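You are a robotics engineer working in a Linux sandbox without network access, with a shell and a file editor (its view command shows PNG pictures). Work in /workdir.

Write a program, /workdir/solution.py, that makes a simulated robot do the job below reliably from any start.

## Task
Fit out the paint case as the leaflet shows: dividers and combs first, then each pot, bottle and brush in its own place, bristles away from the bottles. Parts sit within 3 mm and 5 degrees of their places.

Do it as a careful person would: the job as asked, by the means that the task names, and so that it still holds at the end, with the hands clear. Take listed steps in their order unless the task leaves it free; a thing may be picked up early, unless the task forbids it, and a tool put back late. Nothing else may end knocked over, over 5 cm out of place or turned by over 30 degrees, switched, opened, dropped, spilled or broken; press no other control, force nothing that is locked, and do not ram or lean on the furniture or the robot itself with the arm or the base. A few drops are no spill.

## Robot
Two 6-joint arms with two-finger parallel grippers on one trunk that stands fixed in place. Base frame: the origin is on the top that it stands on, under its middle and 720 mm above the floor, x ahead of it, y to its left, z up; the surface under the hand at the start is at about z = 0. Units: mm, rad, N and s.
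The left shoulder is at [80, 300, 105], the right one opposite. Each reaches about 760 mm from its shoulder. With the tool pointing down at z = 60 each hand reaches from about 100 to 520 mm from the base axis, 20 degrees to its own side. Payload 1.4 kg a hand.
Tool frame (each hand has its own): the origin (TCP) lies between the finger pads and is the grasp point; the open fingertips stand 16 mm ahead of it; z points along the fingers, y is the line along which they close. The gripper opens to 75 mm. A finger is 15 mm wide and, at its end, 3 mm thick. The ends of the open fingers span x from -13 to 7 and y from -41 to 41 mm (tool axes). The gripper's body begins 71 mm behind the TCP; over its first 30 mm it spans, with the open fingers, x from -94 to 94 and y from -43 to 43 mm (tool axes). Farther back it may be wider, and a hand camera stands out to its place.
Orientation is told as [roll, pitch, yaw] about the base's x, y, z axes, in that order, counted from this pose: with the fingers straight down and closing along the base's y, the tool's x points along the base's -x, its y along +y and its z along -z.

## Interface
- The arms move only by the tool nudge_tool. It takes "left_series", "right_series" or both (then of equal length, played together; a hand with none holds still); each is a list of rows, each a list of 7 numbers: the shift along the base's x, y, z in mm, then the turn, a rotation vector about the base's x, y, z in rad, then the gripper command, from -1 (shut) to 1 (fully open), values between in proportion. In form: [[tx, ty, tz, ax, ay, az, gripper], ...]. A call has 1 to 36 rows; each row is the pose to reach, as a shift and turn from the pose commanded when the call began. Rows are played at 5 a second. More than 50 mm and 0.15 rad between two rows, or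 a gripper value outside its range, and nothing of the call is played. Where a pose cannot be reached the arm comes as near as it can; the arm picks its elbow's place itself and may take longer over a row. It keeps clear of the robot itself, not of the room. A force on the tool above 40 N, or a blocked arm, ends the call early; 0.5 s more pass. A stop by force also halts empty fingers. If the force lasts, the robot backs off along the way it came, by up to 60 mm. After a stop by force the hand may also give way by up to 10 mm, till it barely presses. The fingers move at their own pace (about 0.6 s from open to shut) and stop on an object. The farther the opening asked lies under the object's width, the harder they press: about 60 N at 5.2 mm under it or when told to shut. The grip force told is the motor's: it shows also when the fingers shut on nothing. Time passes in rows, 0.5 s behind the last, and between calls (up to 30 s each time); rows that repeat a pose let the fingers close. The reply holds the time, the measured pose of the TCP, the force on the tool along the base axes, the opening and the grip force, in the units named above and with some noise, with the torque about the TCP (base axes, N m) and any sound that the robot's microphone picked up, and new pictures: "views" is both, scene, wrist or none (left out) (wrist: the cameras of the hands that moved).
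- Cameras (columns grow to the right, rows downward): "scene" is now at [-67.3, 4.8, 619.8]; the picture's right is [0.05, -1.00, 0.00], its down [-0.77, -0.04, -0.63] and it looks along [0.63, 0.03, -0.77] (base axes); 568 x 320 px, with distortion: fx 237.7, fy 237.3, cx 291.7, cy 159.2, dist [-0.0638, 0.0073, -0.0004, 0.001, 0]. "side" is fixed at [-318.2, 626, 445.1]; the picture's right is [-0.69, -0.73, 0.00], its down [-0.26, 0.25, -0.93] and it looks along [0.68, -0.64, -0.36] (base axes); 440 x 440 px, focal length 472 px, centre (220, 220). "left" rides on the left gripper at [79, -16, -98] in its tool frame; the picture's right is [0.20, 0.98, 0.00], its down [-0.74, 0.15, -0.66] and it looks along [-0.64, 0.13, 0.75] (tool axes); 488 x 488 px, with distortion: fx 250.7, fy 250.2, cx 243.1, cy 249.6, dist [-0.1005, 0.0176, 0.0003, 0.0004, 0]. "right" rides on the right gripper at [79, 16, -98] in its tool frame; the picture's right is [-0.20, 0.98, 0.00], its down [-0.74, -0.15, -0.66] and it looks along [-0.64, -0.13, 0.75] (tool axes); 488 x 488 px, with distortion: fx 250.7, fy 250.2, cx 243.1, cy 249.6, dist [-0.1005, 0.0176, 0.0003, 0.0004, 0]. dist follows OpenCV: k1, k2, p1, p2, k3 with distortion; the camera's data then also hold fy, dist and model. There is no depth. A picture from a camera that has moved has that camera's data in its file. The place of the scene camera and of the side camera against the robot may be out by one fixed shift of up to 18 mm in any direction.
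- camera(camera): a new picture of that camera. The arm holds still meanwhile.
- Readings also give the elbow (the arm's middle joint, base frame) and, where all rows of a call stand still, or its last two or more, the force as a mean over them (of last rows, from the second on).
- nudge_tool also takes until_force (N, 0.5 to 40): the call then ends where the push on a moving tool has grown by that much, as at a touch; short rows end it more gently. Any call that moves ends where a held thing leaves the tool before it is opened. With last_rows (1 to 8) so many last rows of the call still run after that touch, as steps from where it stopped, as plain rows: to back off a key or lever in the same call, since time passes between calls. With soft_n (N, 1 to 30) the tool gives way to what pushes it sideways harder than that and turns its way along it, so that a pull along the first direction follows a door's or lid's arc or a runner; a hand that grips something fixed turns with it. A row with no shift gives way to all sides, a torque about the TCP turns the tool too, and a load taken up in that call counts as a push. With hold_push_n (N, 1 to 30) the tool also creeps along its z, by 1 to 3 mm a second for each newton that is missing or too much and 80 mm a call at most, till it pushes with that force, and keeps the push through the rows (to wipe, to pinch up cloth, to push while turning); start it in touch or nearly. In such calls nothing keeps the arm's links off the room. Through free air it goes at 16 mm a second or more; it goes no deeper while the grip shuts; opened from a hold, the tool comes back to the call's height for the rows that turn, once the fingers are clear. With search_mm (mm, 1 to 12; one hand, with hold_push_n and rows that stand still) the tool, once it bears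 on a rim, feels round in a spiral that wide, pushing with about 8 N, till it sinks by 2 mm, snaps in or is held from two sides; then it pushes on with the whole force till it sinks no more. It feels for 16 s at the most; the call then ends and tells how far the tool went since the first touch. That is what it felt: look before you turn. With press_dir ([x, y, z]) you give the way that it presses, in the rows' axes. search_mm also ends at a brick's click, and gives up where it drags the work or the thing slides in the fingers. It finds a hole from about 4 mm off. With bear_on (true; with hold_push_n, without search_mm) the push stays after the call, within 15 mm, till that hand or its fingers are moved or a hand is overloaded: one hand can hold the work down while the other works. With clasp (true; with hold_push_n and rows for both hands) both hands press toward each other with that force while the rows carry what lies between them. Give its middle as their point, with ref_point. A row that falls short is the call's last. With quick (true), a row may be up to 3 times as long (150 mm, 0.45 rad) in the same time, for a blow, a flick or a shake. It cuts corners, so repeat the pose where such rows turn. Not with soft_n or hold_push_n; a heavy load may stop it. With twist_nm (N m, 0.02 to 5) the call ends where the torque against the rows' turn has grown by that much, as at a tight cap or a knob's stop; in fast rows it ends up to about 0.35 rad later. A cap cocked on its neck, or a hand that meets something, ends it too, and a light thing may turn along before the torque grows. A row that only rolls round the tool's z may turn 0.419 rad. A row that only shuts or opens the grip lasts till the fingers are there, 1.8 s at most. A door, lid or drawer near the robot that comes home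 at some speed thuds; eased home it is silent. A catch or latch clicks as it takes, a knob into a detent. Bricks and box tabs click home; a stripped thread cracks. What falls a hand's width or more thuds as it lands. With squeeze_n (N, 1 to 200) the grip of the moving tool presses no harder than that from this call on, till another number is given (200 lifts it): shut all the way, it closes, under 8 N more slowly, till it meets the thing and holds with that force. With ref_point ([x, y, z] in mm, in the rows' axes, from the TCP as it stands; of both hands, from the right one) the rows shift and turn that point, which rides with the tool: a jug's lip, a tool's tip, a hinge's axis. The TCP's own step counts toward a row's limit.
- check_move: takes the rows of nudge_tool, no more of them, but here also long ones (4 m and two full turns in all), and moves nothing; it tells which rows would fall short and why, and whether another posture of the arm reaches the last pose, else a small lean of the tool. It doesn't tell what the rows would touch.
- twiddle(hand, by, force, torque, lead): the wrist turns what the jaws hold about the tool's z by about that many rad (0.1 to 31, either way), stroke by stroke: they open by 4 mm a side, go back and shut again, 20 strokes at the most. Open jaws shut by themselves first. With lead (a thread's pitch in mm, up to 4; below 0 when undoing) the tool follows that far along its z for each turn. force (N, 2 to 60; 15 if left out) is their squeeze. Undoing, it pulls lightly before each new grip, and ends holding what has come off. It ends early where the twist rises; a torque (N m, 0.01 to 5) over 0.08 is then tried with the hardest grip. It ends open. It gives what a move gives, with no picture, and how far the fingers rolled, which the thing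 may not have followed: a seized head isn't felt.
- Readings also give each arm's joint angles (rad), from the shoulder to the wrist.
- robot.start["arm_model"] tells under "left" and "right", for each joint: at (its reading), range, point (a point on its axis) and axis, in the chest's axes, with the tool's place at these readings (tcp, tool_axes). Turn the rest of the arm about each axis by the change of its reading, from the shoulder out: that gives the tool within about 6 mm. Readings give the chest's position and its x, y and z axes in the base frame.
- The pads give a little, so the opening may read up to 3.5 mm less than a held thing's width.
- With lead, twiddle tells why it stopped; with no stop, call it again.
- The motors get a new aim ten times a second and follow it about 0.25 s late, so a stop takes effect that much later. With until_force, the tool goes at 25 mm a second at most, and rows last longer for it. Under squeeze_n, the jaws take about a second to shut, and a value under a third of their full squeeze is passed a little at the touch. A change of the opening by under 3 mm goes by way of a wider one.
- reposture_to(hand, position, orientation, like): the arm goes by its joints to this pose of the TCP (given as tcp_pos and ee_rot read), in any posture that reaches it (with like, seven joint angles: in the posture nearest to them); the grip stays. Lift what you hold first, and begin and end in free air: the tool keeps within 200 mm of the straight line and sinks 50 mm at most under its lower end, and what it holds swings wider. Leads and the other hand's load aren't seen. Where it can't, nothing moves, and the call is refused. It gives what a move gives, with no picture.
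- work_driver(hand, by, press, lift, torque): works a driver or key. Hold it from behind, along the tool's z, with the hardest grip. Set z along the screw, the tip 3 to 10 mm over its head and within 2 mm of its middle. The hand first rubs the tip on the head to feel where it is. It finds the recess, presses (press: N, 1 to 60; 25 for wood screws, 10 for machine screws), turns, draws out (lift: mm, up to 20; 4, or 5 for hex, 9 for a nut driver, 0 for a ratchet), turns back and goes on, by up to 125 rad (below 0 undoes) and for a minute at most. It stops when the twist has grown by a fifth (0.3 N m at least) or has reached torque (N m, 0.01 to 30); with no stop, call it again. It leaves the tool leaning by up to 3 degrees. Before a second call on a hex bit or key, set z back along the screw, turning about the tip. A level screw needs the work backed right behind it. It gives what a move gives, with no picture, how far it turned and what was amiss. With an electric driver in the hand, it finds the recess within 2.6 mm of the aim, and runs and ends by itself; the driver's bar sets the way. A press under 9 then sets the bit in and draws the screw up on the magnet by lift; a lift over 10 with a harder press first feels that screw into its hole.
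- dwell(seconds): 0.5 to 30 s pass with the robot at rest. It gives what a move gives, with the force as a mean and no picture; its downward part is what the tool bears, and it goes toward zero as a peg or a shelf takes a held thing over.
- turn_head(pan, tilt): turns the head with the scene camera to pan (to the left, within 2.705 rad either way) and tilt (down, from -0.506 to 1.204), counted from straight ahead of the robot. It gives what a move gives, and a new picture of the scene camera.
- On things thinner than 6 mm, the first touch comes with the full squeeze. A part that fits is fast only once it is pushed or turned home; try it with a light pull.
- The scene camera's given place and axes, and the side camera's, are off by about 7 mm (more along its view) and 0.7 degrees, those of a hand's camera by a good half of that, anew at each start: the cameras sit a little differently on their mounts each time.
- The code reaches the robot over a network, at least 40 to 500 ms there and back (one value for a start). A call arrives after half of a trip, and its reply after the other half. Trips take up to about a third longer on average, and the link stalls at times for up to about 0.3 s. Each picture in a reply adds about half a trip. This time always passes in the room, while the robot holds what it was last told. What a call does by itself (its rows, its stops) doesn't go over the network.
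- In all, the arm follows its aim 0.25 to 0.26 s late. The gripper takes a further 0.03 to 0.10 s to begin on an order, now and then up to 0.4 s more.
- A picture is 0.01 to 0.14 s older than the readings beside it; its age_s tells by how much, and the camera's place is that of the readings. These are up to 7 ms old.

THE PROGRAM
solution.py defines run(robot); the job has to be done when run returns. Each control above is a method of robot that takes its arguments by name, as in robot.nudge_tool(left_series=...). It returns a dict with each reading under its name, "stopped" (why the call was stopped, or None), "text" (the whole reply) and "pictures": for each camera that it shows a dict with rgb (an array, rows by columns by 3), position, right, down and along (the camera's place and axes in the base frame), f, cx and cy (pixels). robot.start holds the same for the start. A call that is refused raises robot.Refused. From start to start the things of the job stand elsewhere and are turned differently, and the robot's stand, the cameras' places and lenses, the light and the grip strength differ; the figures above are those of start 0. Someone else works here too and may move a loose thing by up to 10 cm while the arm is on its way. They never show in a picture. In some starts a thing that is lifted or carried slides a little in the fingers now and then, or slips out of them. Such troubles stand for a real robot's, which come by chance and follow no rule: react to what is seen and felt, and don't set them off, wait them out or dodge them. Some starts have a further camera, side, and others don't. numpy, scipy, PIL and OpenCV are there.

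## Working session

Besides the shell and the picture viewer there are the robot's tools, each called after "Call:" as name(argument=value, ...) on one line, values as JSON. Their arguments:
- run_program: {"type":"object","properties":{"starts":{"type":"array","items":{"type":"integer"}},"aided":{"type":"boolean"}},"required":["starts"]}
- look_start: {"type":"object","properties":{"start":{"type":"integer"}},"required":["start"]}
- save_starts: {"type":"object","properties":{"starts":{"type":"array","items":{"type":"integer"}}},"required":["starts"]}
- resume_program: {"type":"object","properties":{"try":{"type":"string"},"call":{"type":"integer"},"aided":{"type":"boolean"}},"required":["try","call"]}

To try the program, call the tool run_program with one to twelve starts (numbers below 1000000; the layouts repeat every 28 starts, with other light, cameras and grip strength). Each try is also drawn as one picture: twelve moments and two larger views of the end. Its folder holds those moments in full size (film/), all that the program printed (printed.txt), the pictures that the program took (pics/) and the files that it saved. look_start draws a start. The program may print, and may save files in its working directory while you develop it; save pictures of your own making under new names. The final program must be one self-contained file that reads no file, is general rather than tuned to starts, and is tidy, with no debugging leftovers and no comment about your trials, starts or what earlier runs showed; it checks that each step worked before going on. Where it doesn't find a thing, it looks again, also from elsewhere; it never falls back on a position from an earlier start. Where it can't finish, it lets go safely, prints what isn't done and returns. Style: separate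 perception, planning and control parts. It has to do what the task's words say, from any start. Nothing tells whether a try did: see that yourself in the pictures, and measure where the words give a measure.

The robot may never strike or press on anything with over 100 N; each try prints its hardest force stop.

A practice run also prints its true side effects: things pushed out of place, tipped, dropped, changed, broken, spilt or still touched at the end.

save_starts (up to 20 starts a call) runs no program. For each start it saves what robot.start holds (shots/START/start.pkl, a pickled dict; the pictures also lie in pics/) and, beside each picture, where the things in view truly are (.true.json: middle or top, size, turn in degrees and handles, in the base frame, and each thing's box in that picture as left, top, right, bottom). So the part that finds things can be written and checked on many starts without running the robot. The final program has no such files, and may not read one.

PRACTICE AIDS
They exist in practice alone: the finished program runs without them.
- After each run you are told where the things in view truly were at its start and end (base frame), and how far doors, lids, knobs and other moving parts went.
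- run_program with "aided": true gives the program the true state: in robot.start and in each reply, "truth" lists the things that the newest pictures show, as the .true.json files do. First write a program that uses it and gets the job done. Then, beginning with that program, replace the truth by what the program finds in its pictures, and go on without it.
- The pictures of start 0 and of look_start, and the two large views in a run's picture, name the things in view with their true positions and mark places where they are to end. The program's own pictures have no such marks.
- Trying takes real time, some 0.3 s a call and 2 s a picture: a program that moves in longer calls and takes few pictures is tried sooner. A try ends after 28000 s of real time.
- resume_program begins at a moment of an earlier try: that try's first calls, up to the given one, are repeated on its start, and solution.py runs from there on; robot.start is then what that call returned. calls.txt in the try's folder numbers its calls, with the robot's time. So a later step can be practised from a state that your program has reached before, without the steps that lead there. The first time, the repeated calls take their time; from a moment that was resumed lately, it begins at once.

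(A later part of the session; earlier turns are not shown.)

Call:
run_program(starts=[40,41,42,43,44,45,46,47,48,49,50,51], aided=false)

```text
start 40: the program ran to its end; ended at 1498 s after 927 calls; force stops 0; side effects: none; picture: runs/037_start40/film.png
truly, at the start (base frame, mm): wooden paint case middle [371.0, 0.0, 22.0], turned -90.0 degrees; long divider middle [156.0, -43.0, 20.0], turned -93.0 degrees; short divider middle [489.0, 371.0, 20.0], turned -97.0 degrees; short divider middle [485.0, 335.0, 20.0], turned -97.0 degrees; short divider middle [481.0, 300.0, 20.0], turned -97.0 degrees; short divider middle [476.0, 264.0, 20.0], turned -97.0 degrees; short divider middle [472.0, 228.0, 20.0], turned -97.0 degrees; brush comb middle [253.0, 9.0, 15.0], turned -1.0 degrees; brush comb middle [42.0, -103.0, 15.0], turned -9.0 degrees; red paint pot middle [294.0, -347.0, 28.0], turned 163.0 degrees; orange paint pot middle [227.0, -180.0, 28.0], turned -87.0 degrees; yellow paint pot middle [208.0, -403.0, 28.0], turned 15.0 degrees; green paint pot middle [171.0, -240.0, 28.0], turned -62.0 degrees; blue paint pot middle [164.0, -328.0, 28.0], turned 153.0 degrees; purple paint pot middle [339.0, -283.0, 28.0], turned -160.0 degrees; oil bottle middle [459.0, -208.0, 37.0], turned -179.0 degrees
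truly, at the end (base frame, mm): wooden paint case middle [371.0, 0.0, 22.0], turned -90.0 degrees; long divider middle [408.0, 0.0, 27.0], turned -90.0 degrees; short divider middle [426.0, 90.0, 27.0], turned -89.0 degrees; short divider middle [427.0, 45.0, 27.0], turned -90.0 degrees; short divider middle [427.0, 0.0, 27.0], turned -90.0 degrees; short divider middle [427.0, -46.0, 27.0], turned -89.0 degrees; short divider middle [427.0, -90.0, 27.0], turned -90.0 degrees; brush comb middle [338.0, 60.0, 20.0], turned -90.0 degrees; brush comb middle [338.0, -35.0, 20.0], turned -90.0 degrees; red paint pot middle [432.0, 115.0, 40.0], turned -122.0 degrees; orange paint pot middle [434.0, 69.0, 40.0], turned -72.0 degrees; yellow paint pot middle [435.0, 22.0, 40.0], turned 46.0 degrees; green paint pot middle [435.0, -24.0, 40.0], turned -76.0 degrees; blue paint pot middle [433.0, -67.0, 40.0], turned 35.0 degrees; purple paint pot middle [433.0, -114.0, 40.0], turned -100.0 degrees; oil bottle middle [313.0, -110.0, 49.0], turned -149.0 degrees
Try 1: the comb 1 doesn't go in.
Try 1: the red pot isn't in its place.
Try 1: the green pot isn't in its place.
Try 2: the green pot isn't in its place.
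The paint case is fitted out.
calls 927 wall 2671

start 41: the program ran to its end; ended at 1295 s after 595 calls; force stops 0; side effects: none; picture: runs/037_start41/film.png
truly, at the start (base frame, mm): wooden paint case middle [376.0, 218.0, 22.0], turned -91.0 degrees; long divider middle [199.0, 182.0, 20.0], turned -90.0 degrees; short divider middle [446.0, 590.0, 20.0], turned -77.0 degrees; short divider middle [455.0, 555.0, 20.0], turned -77.0 degrees; short divider middle [463.0, 520.0, 20.0], turned -77.0 degrees; short divider middle [471.0, 485.0, 20.0], turned -77.0 degrees; short divider middle [479.0, 450.0, 20.0], turned -77.0 degrees; brush comb middle [227.0, 328.0, 15.0], turned 2.0 degrees; brush comb middle [366.0, -3.0, 15.0], turned 59.0 degrees; red paint pot middle [142.0, -200.0, 28.0], turned 138.0 degrees; orange paint pot middle [378.0, -117.0, 28.0], turned -154.0 degrees; yellow paint pot middle [131.0, -124.0, 28.0], turned -99.0 degrees; green paint pot middle [283.0, -47.0, 28.0], turned -90.0 degrees; blue paint pot middle [96.0, 57.0, 28.0], turned 106.0 degrees; purple paint pot middle [284.0, -142.0, 28.0], turned -87.0 degrees; oil bottle middle [121.0, -63.0, 37.0], turned 47.0 degrees
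truly, at the end (base frame, mm): wooden paint case middle [376.0, 218.0, 22.0], turned -91.0 degrees; long divider middle [413.0, 218.0, 27.0], turned -91.0 degrees; short divider middle [433.0, 308.0, 27.0], turned -91.0 degrees; short divider middle [432.0, 263.0, 27.0], turned -91.0 degrees; short divider middle [431.0, 217.0, 27.0], turned -90.0 degrees; short divider middle [431.0, 172.0, 27.0], turned -91.0 degrees; short divider middle [431.0, 127.0, 27.0], turned -90.0 degrees; brush comb middle [343.0, 279.0, 20.0], turned -91.0 degrees; brush comb middle [342.0, 184.0, 20.0], turned 89.0 degrees; red paint pot middle [440.0, 333.0, 40.0], turned -147.0 degrees; orange paint pot middle [438.0, 286.0, 40.0], turned -170.0 degrees; yellow paint pot middle [438.0, 241.0, 40.0], turned -69.0 degrees; green paint pot middle [438.0, 196.0, 40.0], turned -76.0 degrees; blue paint pot middle [437.0, 151.0, 40.0], turned 165.0 degrees; purple paint pot middle [436.0, 104.0, 40.0], turned -42.0 degrees; oil bottle middle [317.0, 108.0, 49.0], turned -14.0 degrees
Try 1: the left arm was stopped: out of reach.
The paint case is fitted out.
calls 595 wall 2156

start 42: the program ran to its end; ended at 1455 s after 669 calls; force stops 0; side effects: none; picture: runs/037_start42/film.png
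truly, at the start (base frame, mm): wooden paint case middle [372.0, 33.0, 22.0], turned -88.0 degrees; long divider middle [188.0, 50.0, 20.0], turned -90.0 degrees; short divider middle [442.0, 450.0, 20.0], turned -110.0 degrees; short divider middle [430.0, 416.0, 20.0], turned -110.0 degrees; short divider middle [417.0, 382.0, 20.0], turned -110.0 degrees; short divider middle [405.0, 349.0, 20.0], turned -110.0 degrees; short divider middle [392.0, 315.0, 20.0], turned -110.0 degrees; brush comb middle [238.0, 102.0, 15.0], turned -1.0 degrees; brush comb middle [70.0, 83.0, 15.0], turned 65.0 degrees; red paint pot middle [228.0, -112.0, 28.0], turned 103.0 degrees; orange paint pot middle [519.0, -235.0, 28.0], turned -84.0 degrees; yellow paint pot middle [100.0, -88.0, 28.0], turned -55.0 degrees; green paint pot middle [163.0, -170.0, 28.0], turned -33.0 degrees; blue paint pot middle [296.0, -177.0, 28.0], turned -65.0 degrees; purple paint pot middle [174.0, -304.0, 28.0], turned 161.0 degrees; oil bottle middle [377.0, -337.0, 37.0], turned 179.0 degrees
truly, at the end (base frame, mm): wooden paint case middle [372.0, 32.0, 22.0], turned -88.0 degrees; long divider middle [409.0, 33.0, 27.0], turned -88.0 degrees; short divider middle [425.0, 124.0, 27.0], turned -88.0 degrees; short divider middle [426.0, 79.0, 27.0], turned -88.0 degrees; short divider middle [428.0, 34.0, 27.0], turned -88.0 degrees; short divider middle [430.0, -11.0, 27.0], turned -88.0 degrees; short divider middle [431.0, -56.0, 27.0], turned -88.0 degrees; brush comb middle [338.0, 92.0, 20.0], turned 92.0 degrees; brush comb middle [341.0, -4.0, 20.0], turned 92.0 degrees; red paint pot middle [430.0, 147.0, 40.0], turned 119.0 degrees; orange paint pot middle [432.0, 102.0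, 40.0], turned -21.0 degrees; yellow paint pot middle [435.0, 58.0, 40.0], turned 22.0 degrees; green paint pot middle [437.0, 13.0, 40.0], turned -16.0 degrees; blue paint pot middle [436.0, -33.0, 40.0], turned -33.0 degrees; purple paint pot middle [437.0, -80.0, 40.0], turned 149.0 degrees; oil bottle middle [318.0, -80.0, 49.0], turned -120.0 degrees
Try 1: the blue brush isn't in its place.
Try 1: the blue brush isn't in its place.
The paint case is fitted out.
calls 669 wall 2506

start 43: the program ran to its end; ended at 1417 s after 715 calls; force stops 0; side effects: none; picture: runs/037_start43/film.png
truly, at the start (base frame, mm): wooden paint case middle [366.0, 215.0, 22.0], turned -94.0 degrees; long divider middle [167.0, 206.0, 20.0], turned -106.0 degrees; short divider middle [430.0, 560.0, 20.0], turned -106.0 degrees; short divider middle [420.0, 525.0, 20.0], turned -106.0 degrees; short divider middle [411.0, 490.0, 20.0], turned -106.0 degrees; short divider middle [401.0, 456.0, 20.0], turned -106.0 degrees; short divider middle [391.0, 421.0, 20.0], turned -106.0 degrees; brush comb middle [232.0, 260.0, 15.0], turned 176.0 degrees; brush comb middle [233.0, 138.0, 15.0], turned 6.0 degrees; red paint pot middle [308.0, 20.0, 28.0], turned 110.0 degrees; orange paint pot middle [66.0, 153.0, 28.0], turned 122.0 degrees; yellow paint pot middle [129.0, -64.0, 28.0], turned -164.0 degrees; green paint pot middle [339.0, -87.0, 28.0], turned 64.0 degrees; blue paint pot middle [265.0, -97.0, 28.0], turned 79.0 degrees; purple paint pot middle [223.0, -179.0, 28.0], turned 132.0 degrees; oil bottle middle [372.0, -21.0, 37.0], turned -142.0 degrees
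truly, at the end (base frame, mm): wooden paint case middle [366.0, 215.0, 22.0], turned -94.0 degrees; long divider middle [403.0, 213.0, 27.0], turned -94.0 degrees; short divider middle [428.0, 302.0, 27.0], turned -94.0 degrees; short divider middle [425.0, 256.0, 27.0], turned -94.0 degrees; short divider middle [422.0, 211.0, 27.0], turned -94.0 degrees; short divider middle [418.0, 167.0, 27.0], turned -94.0 degrees; short divider middle [416.0, 122.0, 27.0], turned -94.0 degrees; brush comb middle [337.0, 277.0, 20.0], turned -94.0 degrees; brush comb middle [330.0, 182.0, 20.0], turned 86.0 degrees; red paint pot middle [436.0, 325.0, 40.0], turned 106.0 degrees; orange paint pot middle [432.0, 279.0, 40.0], turned 58.0 degrees; yellow paint pot middle [429.0, 235.0, 40.0], turned -138.0 degrees; green paint pot middle [427.0, 189.0, 40.0], turned 30.0 degrees; blue paint pot middle [424.0, 144.0, 40.0], turned 75.0 degrees; purple paint pot middle [422.0, 96.0, 40.0], turned -156.0 degrees; oil bottle middle [300.0, 109.0, 49.0], turned -146.0 degrees
Try 1: the left arm can't reach.
The paint case is fitted out.
calls 715 wall 2386

start 44: the program ran to its end; ended at 1406 s after 691 calls; force stops 0; side effects: none; picture: runs/037_start44/film.png
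truly, at the start (base frame, mm): wooden paint case middle [374.0, 83.0, 22.0], turned -87.0 degrees; long divider middle [163.0, 136.0, 20.0], turned -92.0 degrees; short divider middle [413.0, 499.0, 20.0], turned -71.0 degrees; short divider middle [425.0, 465.0, 20.0], turned -71.0 degrees; short divider middle [437.0, 431.0, 20.0], turned -71.0 degrees; short divider middle [448.0, 397.0, 20.0], turned -71.0 degrees; short divider middle [460.0, 363.0, 20.0], turned -71.0 degrees; brush comb middle [237.0, 168.0, 15.0], turned -167.0 degrees; brush comb middle [233.0, 9.0, 15.0], turned -1.0 degrees; red paint pot middle [64.0, -150.0, 28.0], turned -26.0 degrees; orange paint pot middle [256.0, -267.0, 28.0], turned 72.0 degrees; yellow paint pot middle [444.0, -144.0, 28.0], turned -118.0 degrees; green paint pot middle [370.0, -344.0, 28.0], turned -65.0 degrees; blue paint pot middle [423.0, -270.0, 28.0], turned 38.0 degrees; purple paint pot middle [360.0, -128.0, 28.0], turned 163.0 degrees; oil bottle middle [126.0, -80.0, 37.0], turned -131.0 degrees
truly, at the end (base frame, mm): wooden paint case middle [374.0, 83.0, 22.0], turned -87.0 degrees; long divider middle [410.0, 85.0, 27.0], turned 93.0 degrees; short divider middle [425.0, 175.0, 27.0], turned -87.0 degrees; short divider middle [427.0, 130.0, 27.0], turned -87.0 degrees; short divider middle [429.0, 86.0, 27.0], turned -88.0 degrees; short divider middle [431.0, 40.0, 27.0], turned -87.0 degrees; short divider middle [434.0, -5.0, 27.0], turned -87.0 degrees; brush comb middle [337.0, 141.0, 20.0], turned -87.0 degrees; brush comb middle [343.0, 46.0, 20.0], turned 93.0 degrees; red paint pot middle [432.0, 199.0, 40.0], turned 52.0 degrees; orange paint pot middle [432.0, 153.0, 40.0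], turned 93.0 degrees; yellow paint pot middle [435.0, 107.0, 40.0], turned -145.0 degrees; green paint pot middle [437.0, 62.0, 40.0], turned -17.0 degrees; blue paint pot middle [438.0, 18.0, 40.0], turned 101.0 degrees; purple paint pot middle [441.0, -28.0, 40.0], turned -164.0 degrees; oil bottle middle [320.0, -32.0, 49.0], turned 157.0 degrees
Try 1: the orange pot isn't in its place.
Try 1: the green pot isn't in its place.
Try 2: the green pot isn't in its place.
Try 1: the left arm was stopped: stopped in row 1 (left hand): the held thing left the tool; the commanded pose is now the measured one.
The red brush slipped out of the fingers.
The paint case is fitted out.
calls 691 wall 2374

start 45: the program ran to its end; ended at 2048 s after 1175 calls; force stops 0; side effects: none; picture: runs/037_start45/film.png
truly, at the start (base frame, mm): wooden paint case middle [369.0, 120.0, 22.0], turned -91.0 degrees; long divider middle [196.0, 141.0, 20.0], turned -93.0 degrees; short divider middle [398.0, 470.0, 20.0], turned -79.0 degrees; short divider middle [405.0, 435.0, 20.0], turned -79.0 degrees; short divider middle [413.0, 399.0, 20.0], turned -79.0 degrees; short divider middle [420.0, 364.0, 20.0], turned -79.0 degrees; short divider middle [427.0, 329.0, 20.0], turned -79.0 degrees; brush comb middle [242.0, 216.0, 15.0], turned -1.0 degrees; brush comb middle [239.0, 5.0, 15.0], turned 2.0 degrees; red paint pot middle [456.0, -323.0, 28.0], turned 99.0 degrees; orange paint pot middle [364.0, -335.0, 28.0], turned -108.0 degrees; yellow paint pot middle [407.0, -136.0, 28.0], turned -13.0 degrees; green paint pot middle [265.0, -170.0, 28.0], turned 179.0 degrees; blue paint pot middle [204.0, -202.0, 28.0], turned 38.0 degrees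; purple paint pot middle [489.0, -138.0, 28.0], turned 63.0 degrees; oil bottle middle [84.0, 99.0, 37.0], turned -127.0 degrees
truly, at the end (base frame, mm): wooden paint case middle [369.0, 120.0, 22.0], turned -91.0 degrees; long divider middle [406.0, 120.0, 27.0], turned -91.0 degrees; short divider middle [427.0, 209.0, 27.0], turned -92.0 degrees; short divider middle [426.0, 164.0, 27.0], turned -92.0 degrees; short divider middle [425.0, 119.0, 27.0], turned -91.0 degrees; short divider middle [424.0, 74.0, 27.0], turned -92.0 degrees; short divider middle [422.0, 29.0, 27.0], turned -91.0 degrees; brush comb middle [338.0, 181.0, 20.0], turned -91.0 degrees; brush comb middle [335.0, 86.0, 20.0], turned 89.0 degrees; red paint pot middle [435.0, 233.0, 40.0], turned -173.0 degrees; orange paint pot middle [433.0, 188.0, 40.0], turned -35.0 degrees; yellow paint pot middle [433.0, 142.0, 40.0], turned -44.0 degrees; green paint pot middle [432.0, 98.0, 40.0], turned -68.0 degrees; blue paint pot middle [431.0, 52.0, 40.0], turned 2.0 degrees; purple paint pot middle [428.0, 4.0, 40.0], turned 104.0 degrees; oil bottle middle [309.0, 11.0, 49.0], turned -38.0 degrees
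Try 1: the left arm was stopped: stopped in row 10 (left hand): the held thing left the tool; the commanded pose is now the measured one.
The comb 1 slipped out of the fingers.
Try 1: the comb 2 doesn't go in.
Try 1: the left arm was stopped: stopped in row 9 (left hand): the held thing left the tool; the commanded pose is now the measured one.
The green pot slipped out of the fingers.
Try 1: the right arm was stopped: stopped in row 11 (right hand): the held thing left the tool; the commanded pose is now the measured one.
The blue pot slipped out of the fingers.
Try 1: the right arm was stopped: stopped in row 8 (right hand): the held thing left the tool; the commanded pose is now the measured one.
The brown bottle slipped out of the fingers.
Try 1: the green brush isn't in its place.
Try 2: the green brush isn't in its place.
The paint case is fitted out.
calls 1175 wall 3465

start 46: the program ran to its end; ended at 1475 s after 819 calls; force stops 0; side effects: none; picture: runs/037_start46/film.png
truly, at the start (base frame, mm): wooden paint case middle [380.0, 195.0, 22.0], turned -93.0 degrees; long divider middle [204.0, 201.0, 20.0], turned -87.0 degrees; short divider middle [430.0, 583.0, 20.0], turned -100.0 degrees; short divider middle [424.0, 548.0, 20.0], turned -100.0 degrees; short divider middle [418.0, 512.0, 20.0], turned -100.0 degrees; short divider middle [412.0, 477.0, 20.0], turned -100.0 degrees; short divider middle [406.0, 441.0, 20.0], turned -100.0 degrees; brush comb middle [249.0, 280.0, 15.0], turned 178.0 degrees; brush comb middle [124.0, 183.0, 15.0], turned 122.0 degrees; red paint pot middle [461.0, -151.0, 28.0], turned -174.0 degrees; orange paint pot middle [502.0, -95.0, 28.0], turned 6.0 degrees; yellow paint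 pot middle [423.0, -39.0, 28.0], turned -106.0 degrees; green paint pot middle [254.0, -21.0, 28.0], turned 132.0 degrees; blue paint pot middle [108.0, -163.0, 28.0], turned -47.0 degrees; purple paint pot middle [115.0, 31.0, 28.0], turned -102.0 degrees; oil bottle middle [257.0, -118.0, 37.0], turned 62.0 degrees
truly, at the end (base frame, mm): wooden paint case middle [380.0, 195.0, 22.0], turned -93.0 degrees; long divider middle [417.0, 194.0, 27.0], turned 87.0 degrees; short divider middle [441.0, 282.0, 27.0], turned -93.0 degrees; short divider middle [438.0, 237.0, 27.0], turned -93.0 degrees; short divider middle [436.0, 192.0, 27.0], turned -93.0 degrees; short divider middle [434.0, 148.0, 27.0], turned -94.0 degrees; short divider middle [431.0, 102.0, 27.0], turned -93.0 degrees; brush comb middle [351.0, 257.0, 20.0], turned -93.0 degrees; brush comb middle [346.0, 161.0, 20.0], turned 87.0 degrees; red paint pot middle [449.0, 306.0, 40.0], turned -176.0 degrees; orange paint pot middle [446.0, 260.0, 40.0], turned 2.0 degrees; yellow paint pot middle [444.0, 216.0, 40.0], turned -125.0 degrees; green paint pot middle [442.0, 170.0, 40.0], turned 144.0 degrees; blue paint pot middle [439.0, 125.0, 40.0], turned -6.0 degrees; purple paint pot middle [435.0, 78.0, 40.0], turned -45.0 degrees; oil bottle middle [315.0, 88.0, 49.0], turned 60.0 degrees
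Try 1: the long divider doesn't go in.
Try 1: the purple pot isn't in its place.
Try 1: the red brush isn't in its place.
The paint case is fitted out.
calls 819 wall 2659

start 47: the program ran to its end; ended at 1538 s after 817 calls; force stops 0; side effects: none; picture: runs/037_start47/film.png
truly, at the start (base frame, mm): wooden paint case middle [382.0, 227.0, 22.0], turned -91.0 degrees; long divider middle [152.0, 206.0, 20.0], turned -92.0 degrees; short divider middle [425.0, 548.0, 20.0], turned -99.0 degrees; short divider middle [419.0, 513.0, 20.0], turned -99.0 degrees; short divider middle [414.0, 477.0, 20.0], turned -99.0 degrees; short divider middle [408.0, 442.0, 20.0], turned -99.0 degrees; short divider middle [402.0, 406.0, 20.0], turned -99.0 degrees; brush comb middle [237.0, 329.0, 15.0], turned -20.0 degrees; brush comb middle [217.0, -2.0, 15.0], turned 34.0 degrees; red paint pot middle [232.0, 120.0, 28.0], turned 162.0 degrees; orange paint pot middle [379.0, 40.0, 28.0], turned -84.0 degrees; yellow paint pot middle [89.0, -114.0, 28.0], turned -178.0 degrees; green paint pot middle [136.0, -42.0, 28.0], turned -34.0 degrees; blue paint pot middle [64.0, 153.0, 28.0], turned -120.0 degrees; purple paint pot middle [347.0, -155.0, 28.0], turned -148.0 degrees; oil bottle middle [424.0, -137.0, 37.0], turned 4.0 degrees
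truly, at the end (base frame, mm): wooden paint case middle [382.0, 227.0, 22.0], turned -91.0 degrees; long divider middle [419.0, 227.0, 27.0], turned 89.0 degrees; short divider middle [439.0, 316.0, 27.0], turned -91.0 degrees; short divider middle [438.0, 271.0, 27.0], turned -91.0 degrees; short divider middle [437.0, 226.0, 27.0], turned -91.0 degrees; short divider middle [437.0, 181.0, 27.0], turned -91.0 degrees; short divider middle [436.0, 136.0, 27.0], turned -91.0 degrees; brush comb middle [350.0, 287.0, 20.0], turned -91.0 degrees; brush comb middle [348.0, 192.0, 20.0], turned 89.0 degrees; red paint pot middle [446.0, 340.0, 40.0], turned 176.0 degrees; orange paint pot middle [444.0, 294.0, 40.0], turned -99.0 degrees; yellow paint pot middle [444.0, 249.0, 40.0], turned -134.0 degrees; green paint pot middle [444.0, 204.0, 40.0], turned -4.0 degrees; blue paint pot middle [443.0, 160.0, 40.0], turned -30.0 degrees; purple paint pot middle [443.0, 114.0, 40.0], turned -62.0 degrees; oil bottle middle [321.0, 117.0, 49.0], turned 18.0 degrees
Try 1: the right arm was stopped: stopped in row 19 (right hand): the held thing left the tool; the commanded pose is now the measured one.
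The purple pot slipped out of the fingers.
The paint case is fitted out.
calls 817 wall 2582

start 48: the program ran to its end; ended at 1495 s after 708 calls; force stops 0; side effects: none; picture: runs/037_start48/film.png
truly, at the start (base frame, mm): wooden paint case middle [387.0, 120.0, 22.0], turned -91.0 degrees; long divider middle [183.0, 118.0, 20.0], turned -88.0 degrees; short divider middle [398.0, 464.0, 20.0], turned -80.0 degrees; short divider middle [405.0, 428.0, 20.0], turned -80.0 degrees; short divider middle [411.0, 393.0, 20.0], turned -80.0 degrees; short divider middle [418.0, 358.0, 20.0], turned -80.0 degrees; short divider middle [424.0, 322.0, 20.0], turned -80.0 degrees; brush comb middle [254.0, 139.0, 15.0], turned 169.0 degrees; brush comb middle [252.0, -88.0, 15.0], turned -151.0 degrees; red paint pot middle [131.0, -135.0, 28.0], turned -2.0 degrees; orange paint pot middle [313.0, -206.0, 28.0], turned 107.0 degrees; yellow paint pot middle [337.0, -133.0, 28.0], turned -86.0 degrees; green paint pot middle [407.0, -167.0, 28.0], turned 25.0 degrees; blue paint pot middle [116.0, -60.0, 28.0], turned 111.0 degrees; purple paint pot middle [123.0, 92.0, 28.0], turned -114.0 degrees; oil bottle middle [149.0, -275.0, 37.0], turned -171.0 degrees
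truly, at the end (base frame, mm): wooden paint case middle [387.0, 120.0, 22.0], turned -91.0 degrees; long divider middle [424.0, 120.0, 27.0], turned -91.0 degrees; short divider middle [444.0, 210.0, 27.0], turned -91.0 degrees; short divider middle [443.0, 164.0, 27.0], turned -91.0 degrees; short divider middle [443.0, 119.0, 27.0], turned -91.0 degrees; short divider middle [442.0, 74.0, 27.0], turned -91.0 degrees; short divider middle [441.0, 29.0, 27.0], turned -91.0 degrees; brush comb middle [354.0, 181.0, 20.0], turned -91.0 degrees; brush comb middle [353.0, 85.0, 20.0], turned -91.0 degrees; red paint pot middle [450.0, 233.0, 40.0], turned 56.0 degrees; orange paint pot middle [450.0, 188.0, 40.0], turned 107.0 degrees; yellow paint pot middle [450.0, 144.0, 40.0], turned -87.0 degrees; green paint pot middle [449.0, 96.0, 40.0], turned 54.0 degrees; blue paint pot middle [450.0, 51.0, 40.0], turned 51.0 degrees; purple paint pot middle [449.0, 5.0, 40.0], turned -175.0 degrees; oil bottle middle [328.0, 10.0, 49.0], turned 20.0 degrees
For now, the oil bottle is nowhere to be seen.
The paint case is fitted out.
calls 708 wall 2621

start 49: the program ran to its end; ended at 1484 s after 639 calls; force stops 0; side effects: none; picture: runs/037_start49/film.png
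truly, at the start (base frame, mm): wooden paint case middle [372.0, 222.0, 22.0], turned -90.0 degrees; long divider middle [190.0, 184.0, 20.0], turned -89.0 degrees; short divider middle [448.0, 581.0, 20.0], turned -84.0 degrees; short divider middle [452.0, 545.0, 20.0], turned -84.0 degrees; short divider middle [456.0, 510.0, 20.0], turned -84.0 degrees; short divider middle [460.0, 474.0, 20.0], turned -84.0 degrees; short divider middle [464.0, 438.0, 20.0], turned -84.0 degrees; brush comb middle [239.0, 245.0, 15.0], turned 174.0 degrees; brush comb middle [86.0, 129.0, 15.0], turned -19.0 degrees; red paint pot middle [361.0, -126.0, 28.0], turned -33.0 degrees; orange paint pot middle [317.0, 19.0, 28.0], turned 21.0 degrees; yellow paint pot middle [91.0, -140.0, 28.0], turned -85.0 degrees; green paint pot middle [102.0, -35.0, 28.0], turned 94.0 degrees; blue paint pot middle [385.0, -38.0, 28.0], turned 38.0 degrees; purple paint pot middle [265.0, -51.0, 28.0], turned -3.0 degrees; oil bottle middle [237.0, 89.0, 37.0], turned 43.0 degrees
truly, at the end (base frame, mm): wooden paint case middle [372.0, 222.0, 22.0], turned -90.0 degrees; long divider middle [409.0, 222.0, 27.0], turned -90.0 degrees; short divider middle [428.0, 313.0, 27.0], turned -90.0 degrees; short divider middle [428.0, 268.0, 27.0], turned -90.0 degrees; short divider middle [428.0, 222.0, 27.0], turned -90.0 degrees; short divider middle [428.0, 177.0, 27.0], turned -90.0 degrees; short divider middle [428.0, 132.0, 27.0], turned -90.0 degrees; brush comb middle [339.0, 282.0, 20.0], turned -90.0 degrees; brush comb middle [339.0, 187.0, 20.0], turned 90.0 degrees; red paint pot middle [434.0, 336.0, 40.0], turned -17.0 degrees; orange paint pot middle [435.0, 291.0, 40.0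], turned 21.0 degrees; yellow paint pot middle [434.0, 246.0, 40.0], turned -40.0 degrees; green paint pot middle [435.0, 199.0, 40.0], turned 169.0 degrees; blue paint pot middle [436.0, 155.0, 40.0], turned 8.0 degrees; purple paint pot middle [433.0, 109.0, 40.0], turned -2.0 degrees; oil bottle middle [314.0, 111.0, 49.0], turned 29.0 degrees
Try 1: the green pot isn't in its place.
Try 1: the purple pot isn't in its place.
The paint case is fitted out.
calls 639 wall 2462

start 50: the program ran to its end; ended at 1391 s after 625 calls; force stops 0; side effects: none; picture: runs/037_start50/film.png
truly, at the start (base frame, mm): wooden paint case middle [385.0, 155.0, 22.0], turned -91.0 degrees; long divider middle [194.0, 120.0, 20.0], turned -94.0 degrees; short divider middle [400.0, 519.0, 20.0], turned -78.0 degrees; short divider middle [408.0, 484.0, 20.0], turned -78.0 degrees; short divider middle [416.0, 449.0, 20.0], turned -78.0 degrees; short divider middle [423.0, 414.0, 20.0], turned -78.0 degrees; short divider middle [431.0, 379.0, 20.0], turned -78.0 degrees; brush comb middle [331.0, 378.0, 15.0], turned 5.0 degrees; brush comb middle [157.0, -88.0, 15.0], turned -100.0 degrees; red paint pot middle [247.0, -118.0, 28.0], turned -68.0 degrees; orange paint pot middle [337.0, -219.0, 28.0], turned -42.0 degrees; yellow paint pot middle [60.0, 113.0, 28.0], turned -48.0 degrees; green paint pot middle [571.0, -173.0, 28.0], turned -95.0 degrees; blue paint pot middle [506.0, -133.0, 28.0], turned -46.0 degrees; purple paint pot middle [372.0, -110.0, 28.0], turned -151.0 degrees; oil bottle middle [143.0, -18.0, 37.0], turned -152.0 degrees
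truly, at the end (base frame, mm): wooden paint case middle [385.0, 155.0, 22.0], turned -91.0 degrees; long divider middle [422.0, 154.0, 27.0], turned -91.0 degrees; short divider middle [442.0, 245.0, 27.0], turned -90.0 degrees; short divider middle [441.0, 199.0, 27.0], turned -90.0 degrees; short divider middle [441.0, 154.0, 27.0], turned -90.0 degrees; short divider middle [440.0, 109.0, 27.0], turned -90.0 degrees; short divider middle [440.0, 64.0, 27.0], turned -90.0 degrees; brush comb middle [353.0, 216.0, 20.0], turned -91.0 degrees; brush comb middle [352.0, 121.0, 20.0], turned -91.0 degrees; red paint pot middle [448.0, 269.0, 40.0], turned -23.0 degrees; orange paint pot middle [448.0, 224.0, 40.0], turned -41.0 degrees; yellow paint pot middle [448.0, 177.0, 40.0], turned 26.0 degrees; green paint pot middle [448.0, 130.0, 40.0], turned -51.0 degrees; blue paint pot middle [447.0, 87.0, 40.0], turned -3.0 degrees; purple paint pot middle [447.0, 41.0, 40.0], turned -122.0 degrees; oil bottle middle [325.0, 46.0, 49.0], turned 162.0 degrees
Try 1: the brown bottle isn't in its place.
The paint case is fitted out.
calls 625 wall 2252

start 51: the program ran to its end; ended at 2255 s after 985 calls; force stops 0; side effects: none; picture: runs/037_start51/film.png
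truly, at the start (base frame, mm): wooden paint case middle [366.0, -103.0, 22.0], turned -91.0 degrees; long divider middle [155.0, -72.0, 20.0], turned -84.0 degrees; short divider middle [406.0, 306.0, 20.0], turned -79.0 degrees; short divider middle [413.0, 270.0, 20.0], turned -79.0 degrees; short divider middle [420.0, 235.0, 20.0], turned -79.0 degrees; short divider middle [427.0, 200.0, 20.0], turned -79.0 degrees; short divider middle [434.0, 164.0, 20.0], turned -79.0 degrees; brush comb middle [205.0, 2.0, 15.0], turned -5.0 degrees; brush comb middle [227.0, -135.0, 15.0], turned 15.0 degrees; red paint pot middle [354.0, -399.0, 28.0], turned -3.0 degrees; orange paint pot middle [154.0, -279.0, 28.0], turned -31.0 degrees; yellow paint pot middle [208.0, -473.0, 28.0], turned 100.0 degrees; green paint pot middle [304.0, -533.0, 28.0], turned -27.0 degrees; blue paint pot middle [429.0, -312.0, 28.0], turned -5.0 degrees; purple paint pot middle [65.0, -83.0, 28.0], turned 17.0 degrees; oil bottle middle [224.0, -371.0, 37.0], turned -174.0 degrees
truly, at the end (base frame, mm): wooden paint case middle [366.0, -103.0, 22.0], turned -91.0 degrees; long divider middle [403.0, -104.0, 27.0], turned -91.0 degrees; short divider middle [423.0, -14.0, 27.0], turned -92.0 degrees; short divider middle [423.0, -60.0, 27.0], turned -92.0 degrees; short divider middle [421.0, -105.0, 27.0], turned -92.0 degrees; short divider middle [421.0, -150.0, 27.0], turned -92.0 degrees; short divider middle [420.0, -195.0, 27.0], turned -92.0 degrees; brush comb middle [335.0, -42.0, 20.0], turned -91.0 degrees; brush comb middle [332.0, -138.0, 20.0], turned -92.0 degrees; red paint pot middle [430.0, 10.0, 40.0], turned 41.0 degrees; orange paint pot middle [431.0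, -36.0, 40.0], turned -2.0 degrees; yellow paint pot middle [428.0, -83.0, 40.0], turned -111.0 degrees; green paint pot middle [427.0, -128.0, 40.0], turned 76.0 degrees; blue paint pot middle [426.0, -172.0, 40.0], turned 54.0 degrees; purple paint pot middle [426.0, -220.0, 40.0], turned -59.0 degrees; oil bottle middle [305.0, -212.0, 49.0], turned -175.0 degrees
Try 1: the right arm was stopped: out of reach.
Try 1: the green brush isn't in its place.
Try 2: the green brush isn't in its place.
Try 1: the red brush isn't in its place.
Try 1: the black brush isn't in its place.
Try 1: the blue brush isn't in its place.
Try 1: the green brush isn't in its place.
The paint case is fitted out.
calls 985 wall 3460
```

```bash
cd /workdir; ls runs/037_start51 | grep -v state_; ls runs/037_start51/film; cat dev/truth.py; cat dev/loose.py; cat dev/stat.py; tail -3 runs/037_start51/printed.txt
```

```text
calls.txt
film
film.png
log.pkl
log.txt
pics
printed.txt
solution.py
00_0s.png
01_76s.png
02_129s.png
03_225s.png
04_365s.png
05_564s.png
06_775s.png
07_1066s.png
08_1316s.png
09_1622s.png
10_1900s.png
11_2255s.png
# truth helpers (aided runs)
def kind_of(n): return next((k for k in ('case','long','short','comb','pot','bottle') if k in n),None)
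_W=World()
def true_case(truth):
    "pose of the case, sharpened by the dividers and combs that sit in it"
    c=[t for t in truth if 'case' in t['name']]
    if not c: return None
    c=c[0]; P=planar(*c['centre'][:2],np.radians(c['yaw']+90)); A=[[1,0,0],[0,1,0],[0,0,1/.0175]]; b=[0,0,0]
    for t in truth:
        k=kind_of(t['name'])
        if k in('long','short','comb'):
            p=apply(inverse(P),t['centre']); part=_W.of_kind(k)[0]
            g=min((apply(pl,part.shape.middle) for pl in part.places),key=lambda g:norm(g-p))
            if norm(g-p)<3.5 and abs(g[2]-p[2])<1.2:
                A+=[[.75,0,-.75*g[1]],[0,.75,.75*g[0]]]; b+=list(.75*(p-g)[:2])
    return P@planar(*np.linalg.lstsq(np.array(A,float),np.array(b,float),rcond=None)[0])
def true_of(truth,part,near):
    key={'long':'long','short':'short','comb':'comb'}.get(part.kind,part.name.split()[0])
    ts=[t for t in truth if key in t['name'] and kind_of(t['name'])==part.kind]
    return min(ts,key=lambda t:norm(np.array(t['centre'])-near)) if ts else None
# python dev/loose.py run : joint-based residual at home against the measured error, for pots and brushes
import sys,glob,re,numpy as np
np.set_printoptions(precision=1,suppress=True,linewidth=200)
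A={'pot':[],'brush':[]}
for d in sorted(glob.glob('/workdir/runs/'+sys.argv[1]+'_*')):
    home=None; trim={}
    for l in open(d+'/log.txt'):
        m=re.match(r'\d+ plan .* (left|right) ',l)
        if m: hand=m[1]
        m=re.match(r'\d+ +home \S+ \[(.*)\]',l)
        if m: home=np.array(m[1].split(),float)
        m=re.match(r'(\d+) inspected (\w+ (pot|brush)) \[(.*)\]',l)
        if m and home is not None:
            e=np.array(m[4].split(),float); A[m[3]].append(np.r_[home[:3],e[:2],e[:2]-home[:2]])
            if len(sys.argv)>2 and np.abs(A[m[3]][-1][5:]).max()>float(sys.argv[2]): print(d[-7:],m[1],m[2],hand,home[:3],e[:2],e[:2]-home[:2])
            home=None
for k,a in A.items():
    a=np.array(a); print(k,len(a),'home xyz, measured xy, diff xy: mean',a.mean(0),'sd',a.std(0))
# python dev/stat.py run : per kind, tries per step and inspection errors
import sys,glob,re,collections,numpy as np
np.set_printoptions(precision=1,suppress=True,linewidth=200)
S=collections.defaultdict(list); I=collections.defaultdict(list); H=collections.defaultdict(list)
for d in sorted(glob.glob('/workdir/runs/'+sys.argv[1]+'_*')):
    kind=None; seq=''
    for l in open(d+'/log.txt'):
        m=re.match(r'\d+ checkpoint lined up (.*) wall',l)
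        if m: n=m[1]; kind=[k for k in ('long','short','comb','pot','bottle','brush') if k in n][0]; seq=''
        m=re.match(r'\d+ +step (\d)',l)
        if m: seq+=m[1]
        m=re.match(r'\d+ +home (\S+)',l)
        if m: S[kind].append(seq+('!' if float(m[1])>6 else '')); H[kind].append(float(m[1]))
        if "doesn't go in" in l: S[kind].append(seq+'X')
        m=re.match(r'\d+ inspected .* \[(.*)\]',l)
        if m: I[kind].append([float(x) for x in m[1].split()])
        if 'inspected' in l and 'unseen' in l: S[kind].append('unseen')
for k in S:
    print(k,dict(collections.Counter(S[k]).most_common())); a=np.array(I[k]); print('   home',np.percentile(H[k],[5,50,95]),'insp mean',a.mean(0),'sd',a.std(0),'n>2.6',(np.linalg.norm(a[:,:3],axis=1)>2.6).sum(),'of',len(a))
Try 1: the green brush isn't in its place.
The paint case is fitted out.
calls 985 wall 3460
```

View /workdir/runs/037_start51/film.png

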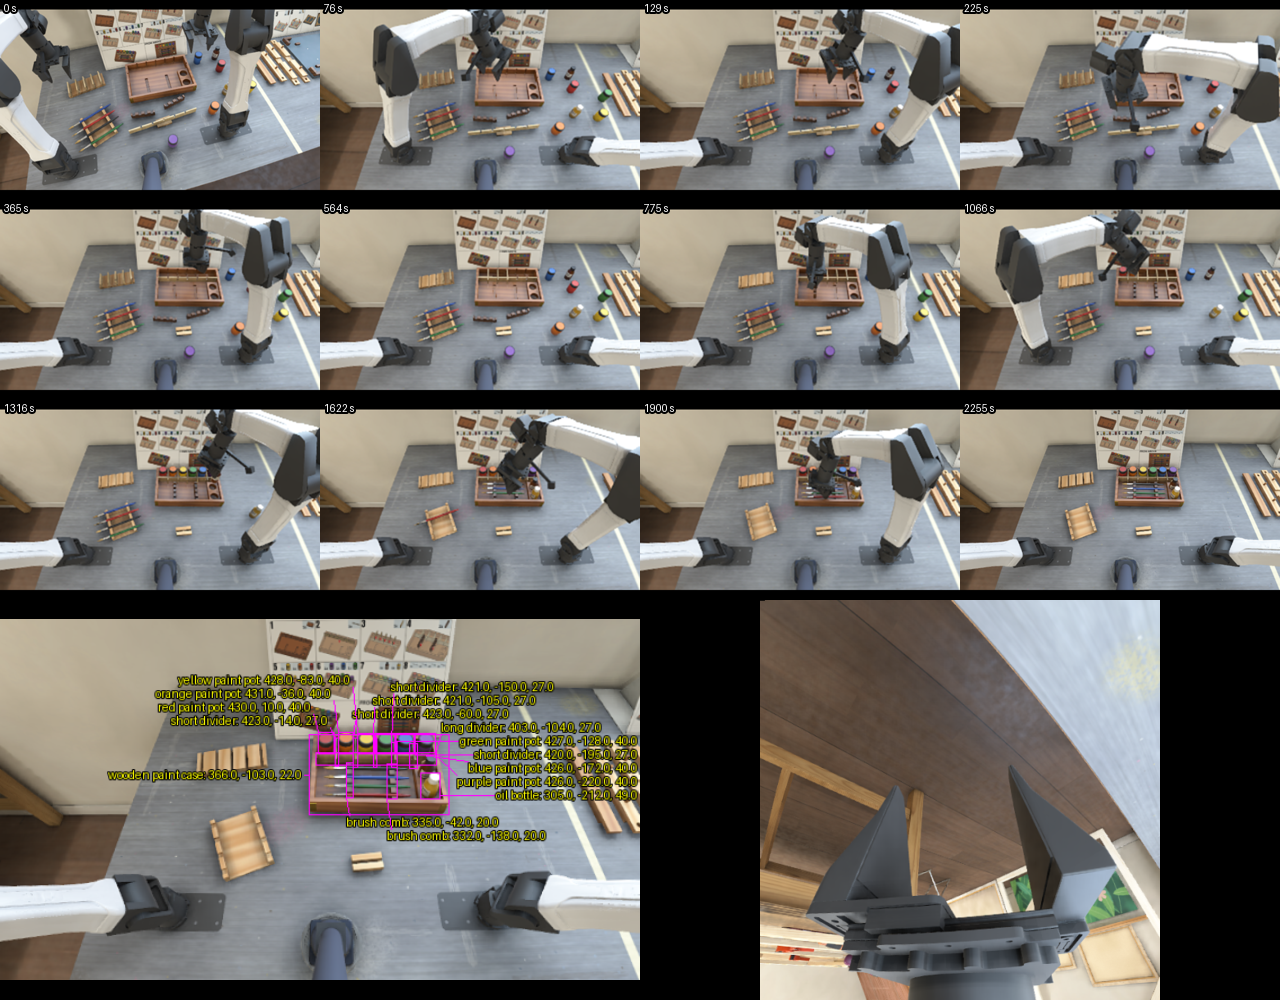

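```bash
cd /workdir && cp -r src src_bak8 && ls runs | tail -20 && cat dev/stat.py && python dev/stat.py 037 2>&1 | tail -40; python dev/loose.py 037 2>&1 | tail -60
```

```text
036_start12
036_start13
036_start14
036_start15
036_start16
036_start17
036_start18
036_start19
037_start40
037_start41
037_start42
037_start43
037_start44
037_start45
037_start46
037_start47
037_start48
037_start49
037_start50
037_start51
# python dev/stat.py run : per kind, tries per step and inspection errors
import sys,glob,re,collections,numpy as np
np.set_printoptions(precision=1,suppress=True,linewidth=200)
S=collections.defaultdict(list); I=collections.defaultdict(list); H=collections.defaultdict(list)
for d in sorted(glob.glob('/workdir/runs/'+sys.argv[1]+'_*')):
    kind=None; seq=''
    for l in open(d+'/log.txt'):
        m=re.match(r'\d+ checkpoint lined up (.*) wall',l)
        if m: n=m[1]; kind=[k for k in ('long','short','comb','pot','bottle','brush') if k in n][0]; seq=''
        m=re.match(r'\d+ +step (\d)',l)
        if m: seq+=m[1]
        m=re.match(r'\d+ +home (\S+)',l)
        if m: S[kind].append(seq+('!' if float(m[1])>6 else '')); H[kind].append(float(m[1]))
        if "doesn't go in" in l: S[kind].append(seq+'X')
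        m=re.match(r'\d+ inspected .* \[(.*)\]',l)
        if m: I[kind].append([float(x) for x in m[1].split()])
        if 'inspected' in l and 'unseen' in l: S[kind].append('unseen')
for k in S:
    print(k,dict(collections.Counter(S[k]).most_common())); a=np.array(I[k]); print('   home',np.percentile(H[k],[5,50,95]),'insp mean',a.mean(0),'sd',a.std(0),'n>2.6',(np.linalg.norm(a[:,:3],axis=1)>2.6).sum(),'of',len(a))
long {'012': 10, '00112': 1, '0012': 1, '000111111X': 1}
   home [0.2 0.4 2.1] insp mean [ 0.2  0.1  0.2  0.  -0.2 -0. ] sd [0.1 0.3 0.2 0.2 0.2 0.2] n>2.6 0 of 12
short {'01': 50, '001': 4, '000001': 4, '0001': 1, '00001': 1}
   home [-0.4  0.8  2.4] insp mean [-0.2 -0.2  0.5  0.3 -0.1  0.1] sd [0.2 0.2 0.2 0.2 0.2 0.2] n>2.6 0 of 60
comb {'01': 21, '0111111111X': 1, '0001': 1, '001': 1, '011': 1, '000000000X': 1}
   home [-1.1 -0.   0.9] insp mean [-0.3 -0.1  0.2  0.1  0.2  0.1] sd [0.4 0.1 0.2 0.2 0.1 0.2] n>2.6 0 of 24
pot {'0': 81}
   home [0.  0.9 1.8] insp mean [ 0.2  0.4 -0.   0.   0.   0. ] sd [1. 1. 0. 0. 0. 0.] n>2.6 3 of 81
bottle {'0': 25}
   home [-1.3  0.1  2.1] insp mean [ 0.5  0.4 -0.5 -0.1  0.4 -0. ] sd [0.5 0.4 0.7 0.5 0.4 0. ] n>2.6 0 of 25
brush {'0': 59}
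   home [0.9 2.1 3.7] insp mean [ 0.1 -0.1  0.1  0.   0.  -0.1] sd [0.6 1.5 0.1 0.1 0.  0.2] n>2.6 6 of 67
pot 81 home xyz, measured xy, diff xy: mean [0.  0.1 0.9 0.2 0.4 0.2 0.3] sd [0.6 0.5 0.6 1.  1.  0.8 0.9]
brush 59 home xyz, measured xy, diff xy: mean [ 0.2  0.1  2.3  0.1 -0.4 -0.2 -0.5] sd [0.5 1.  0.9 0.6 1.1 0.7 0.8]
```

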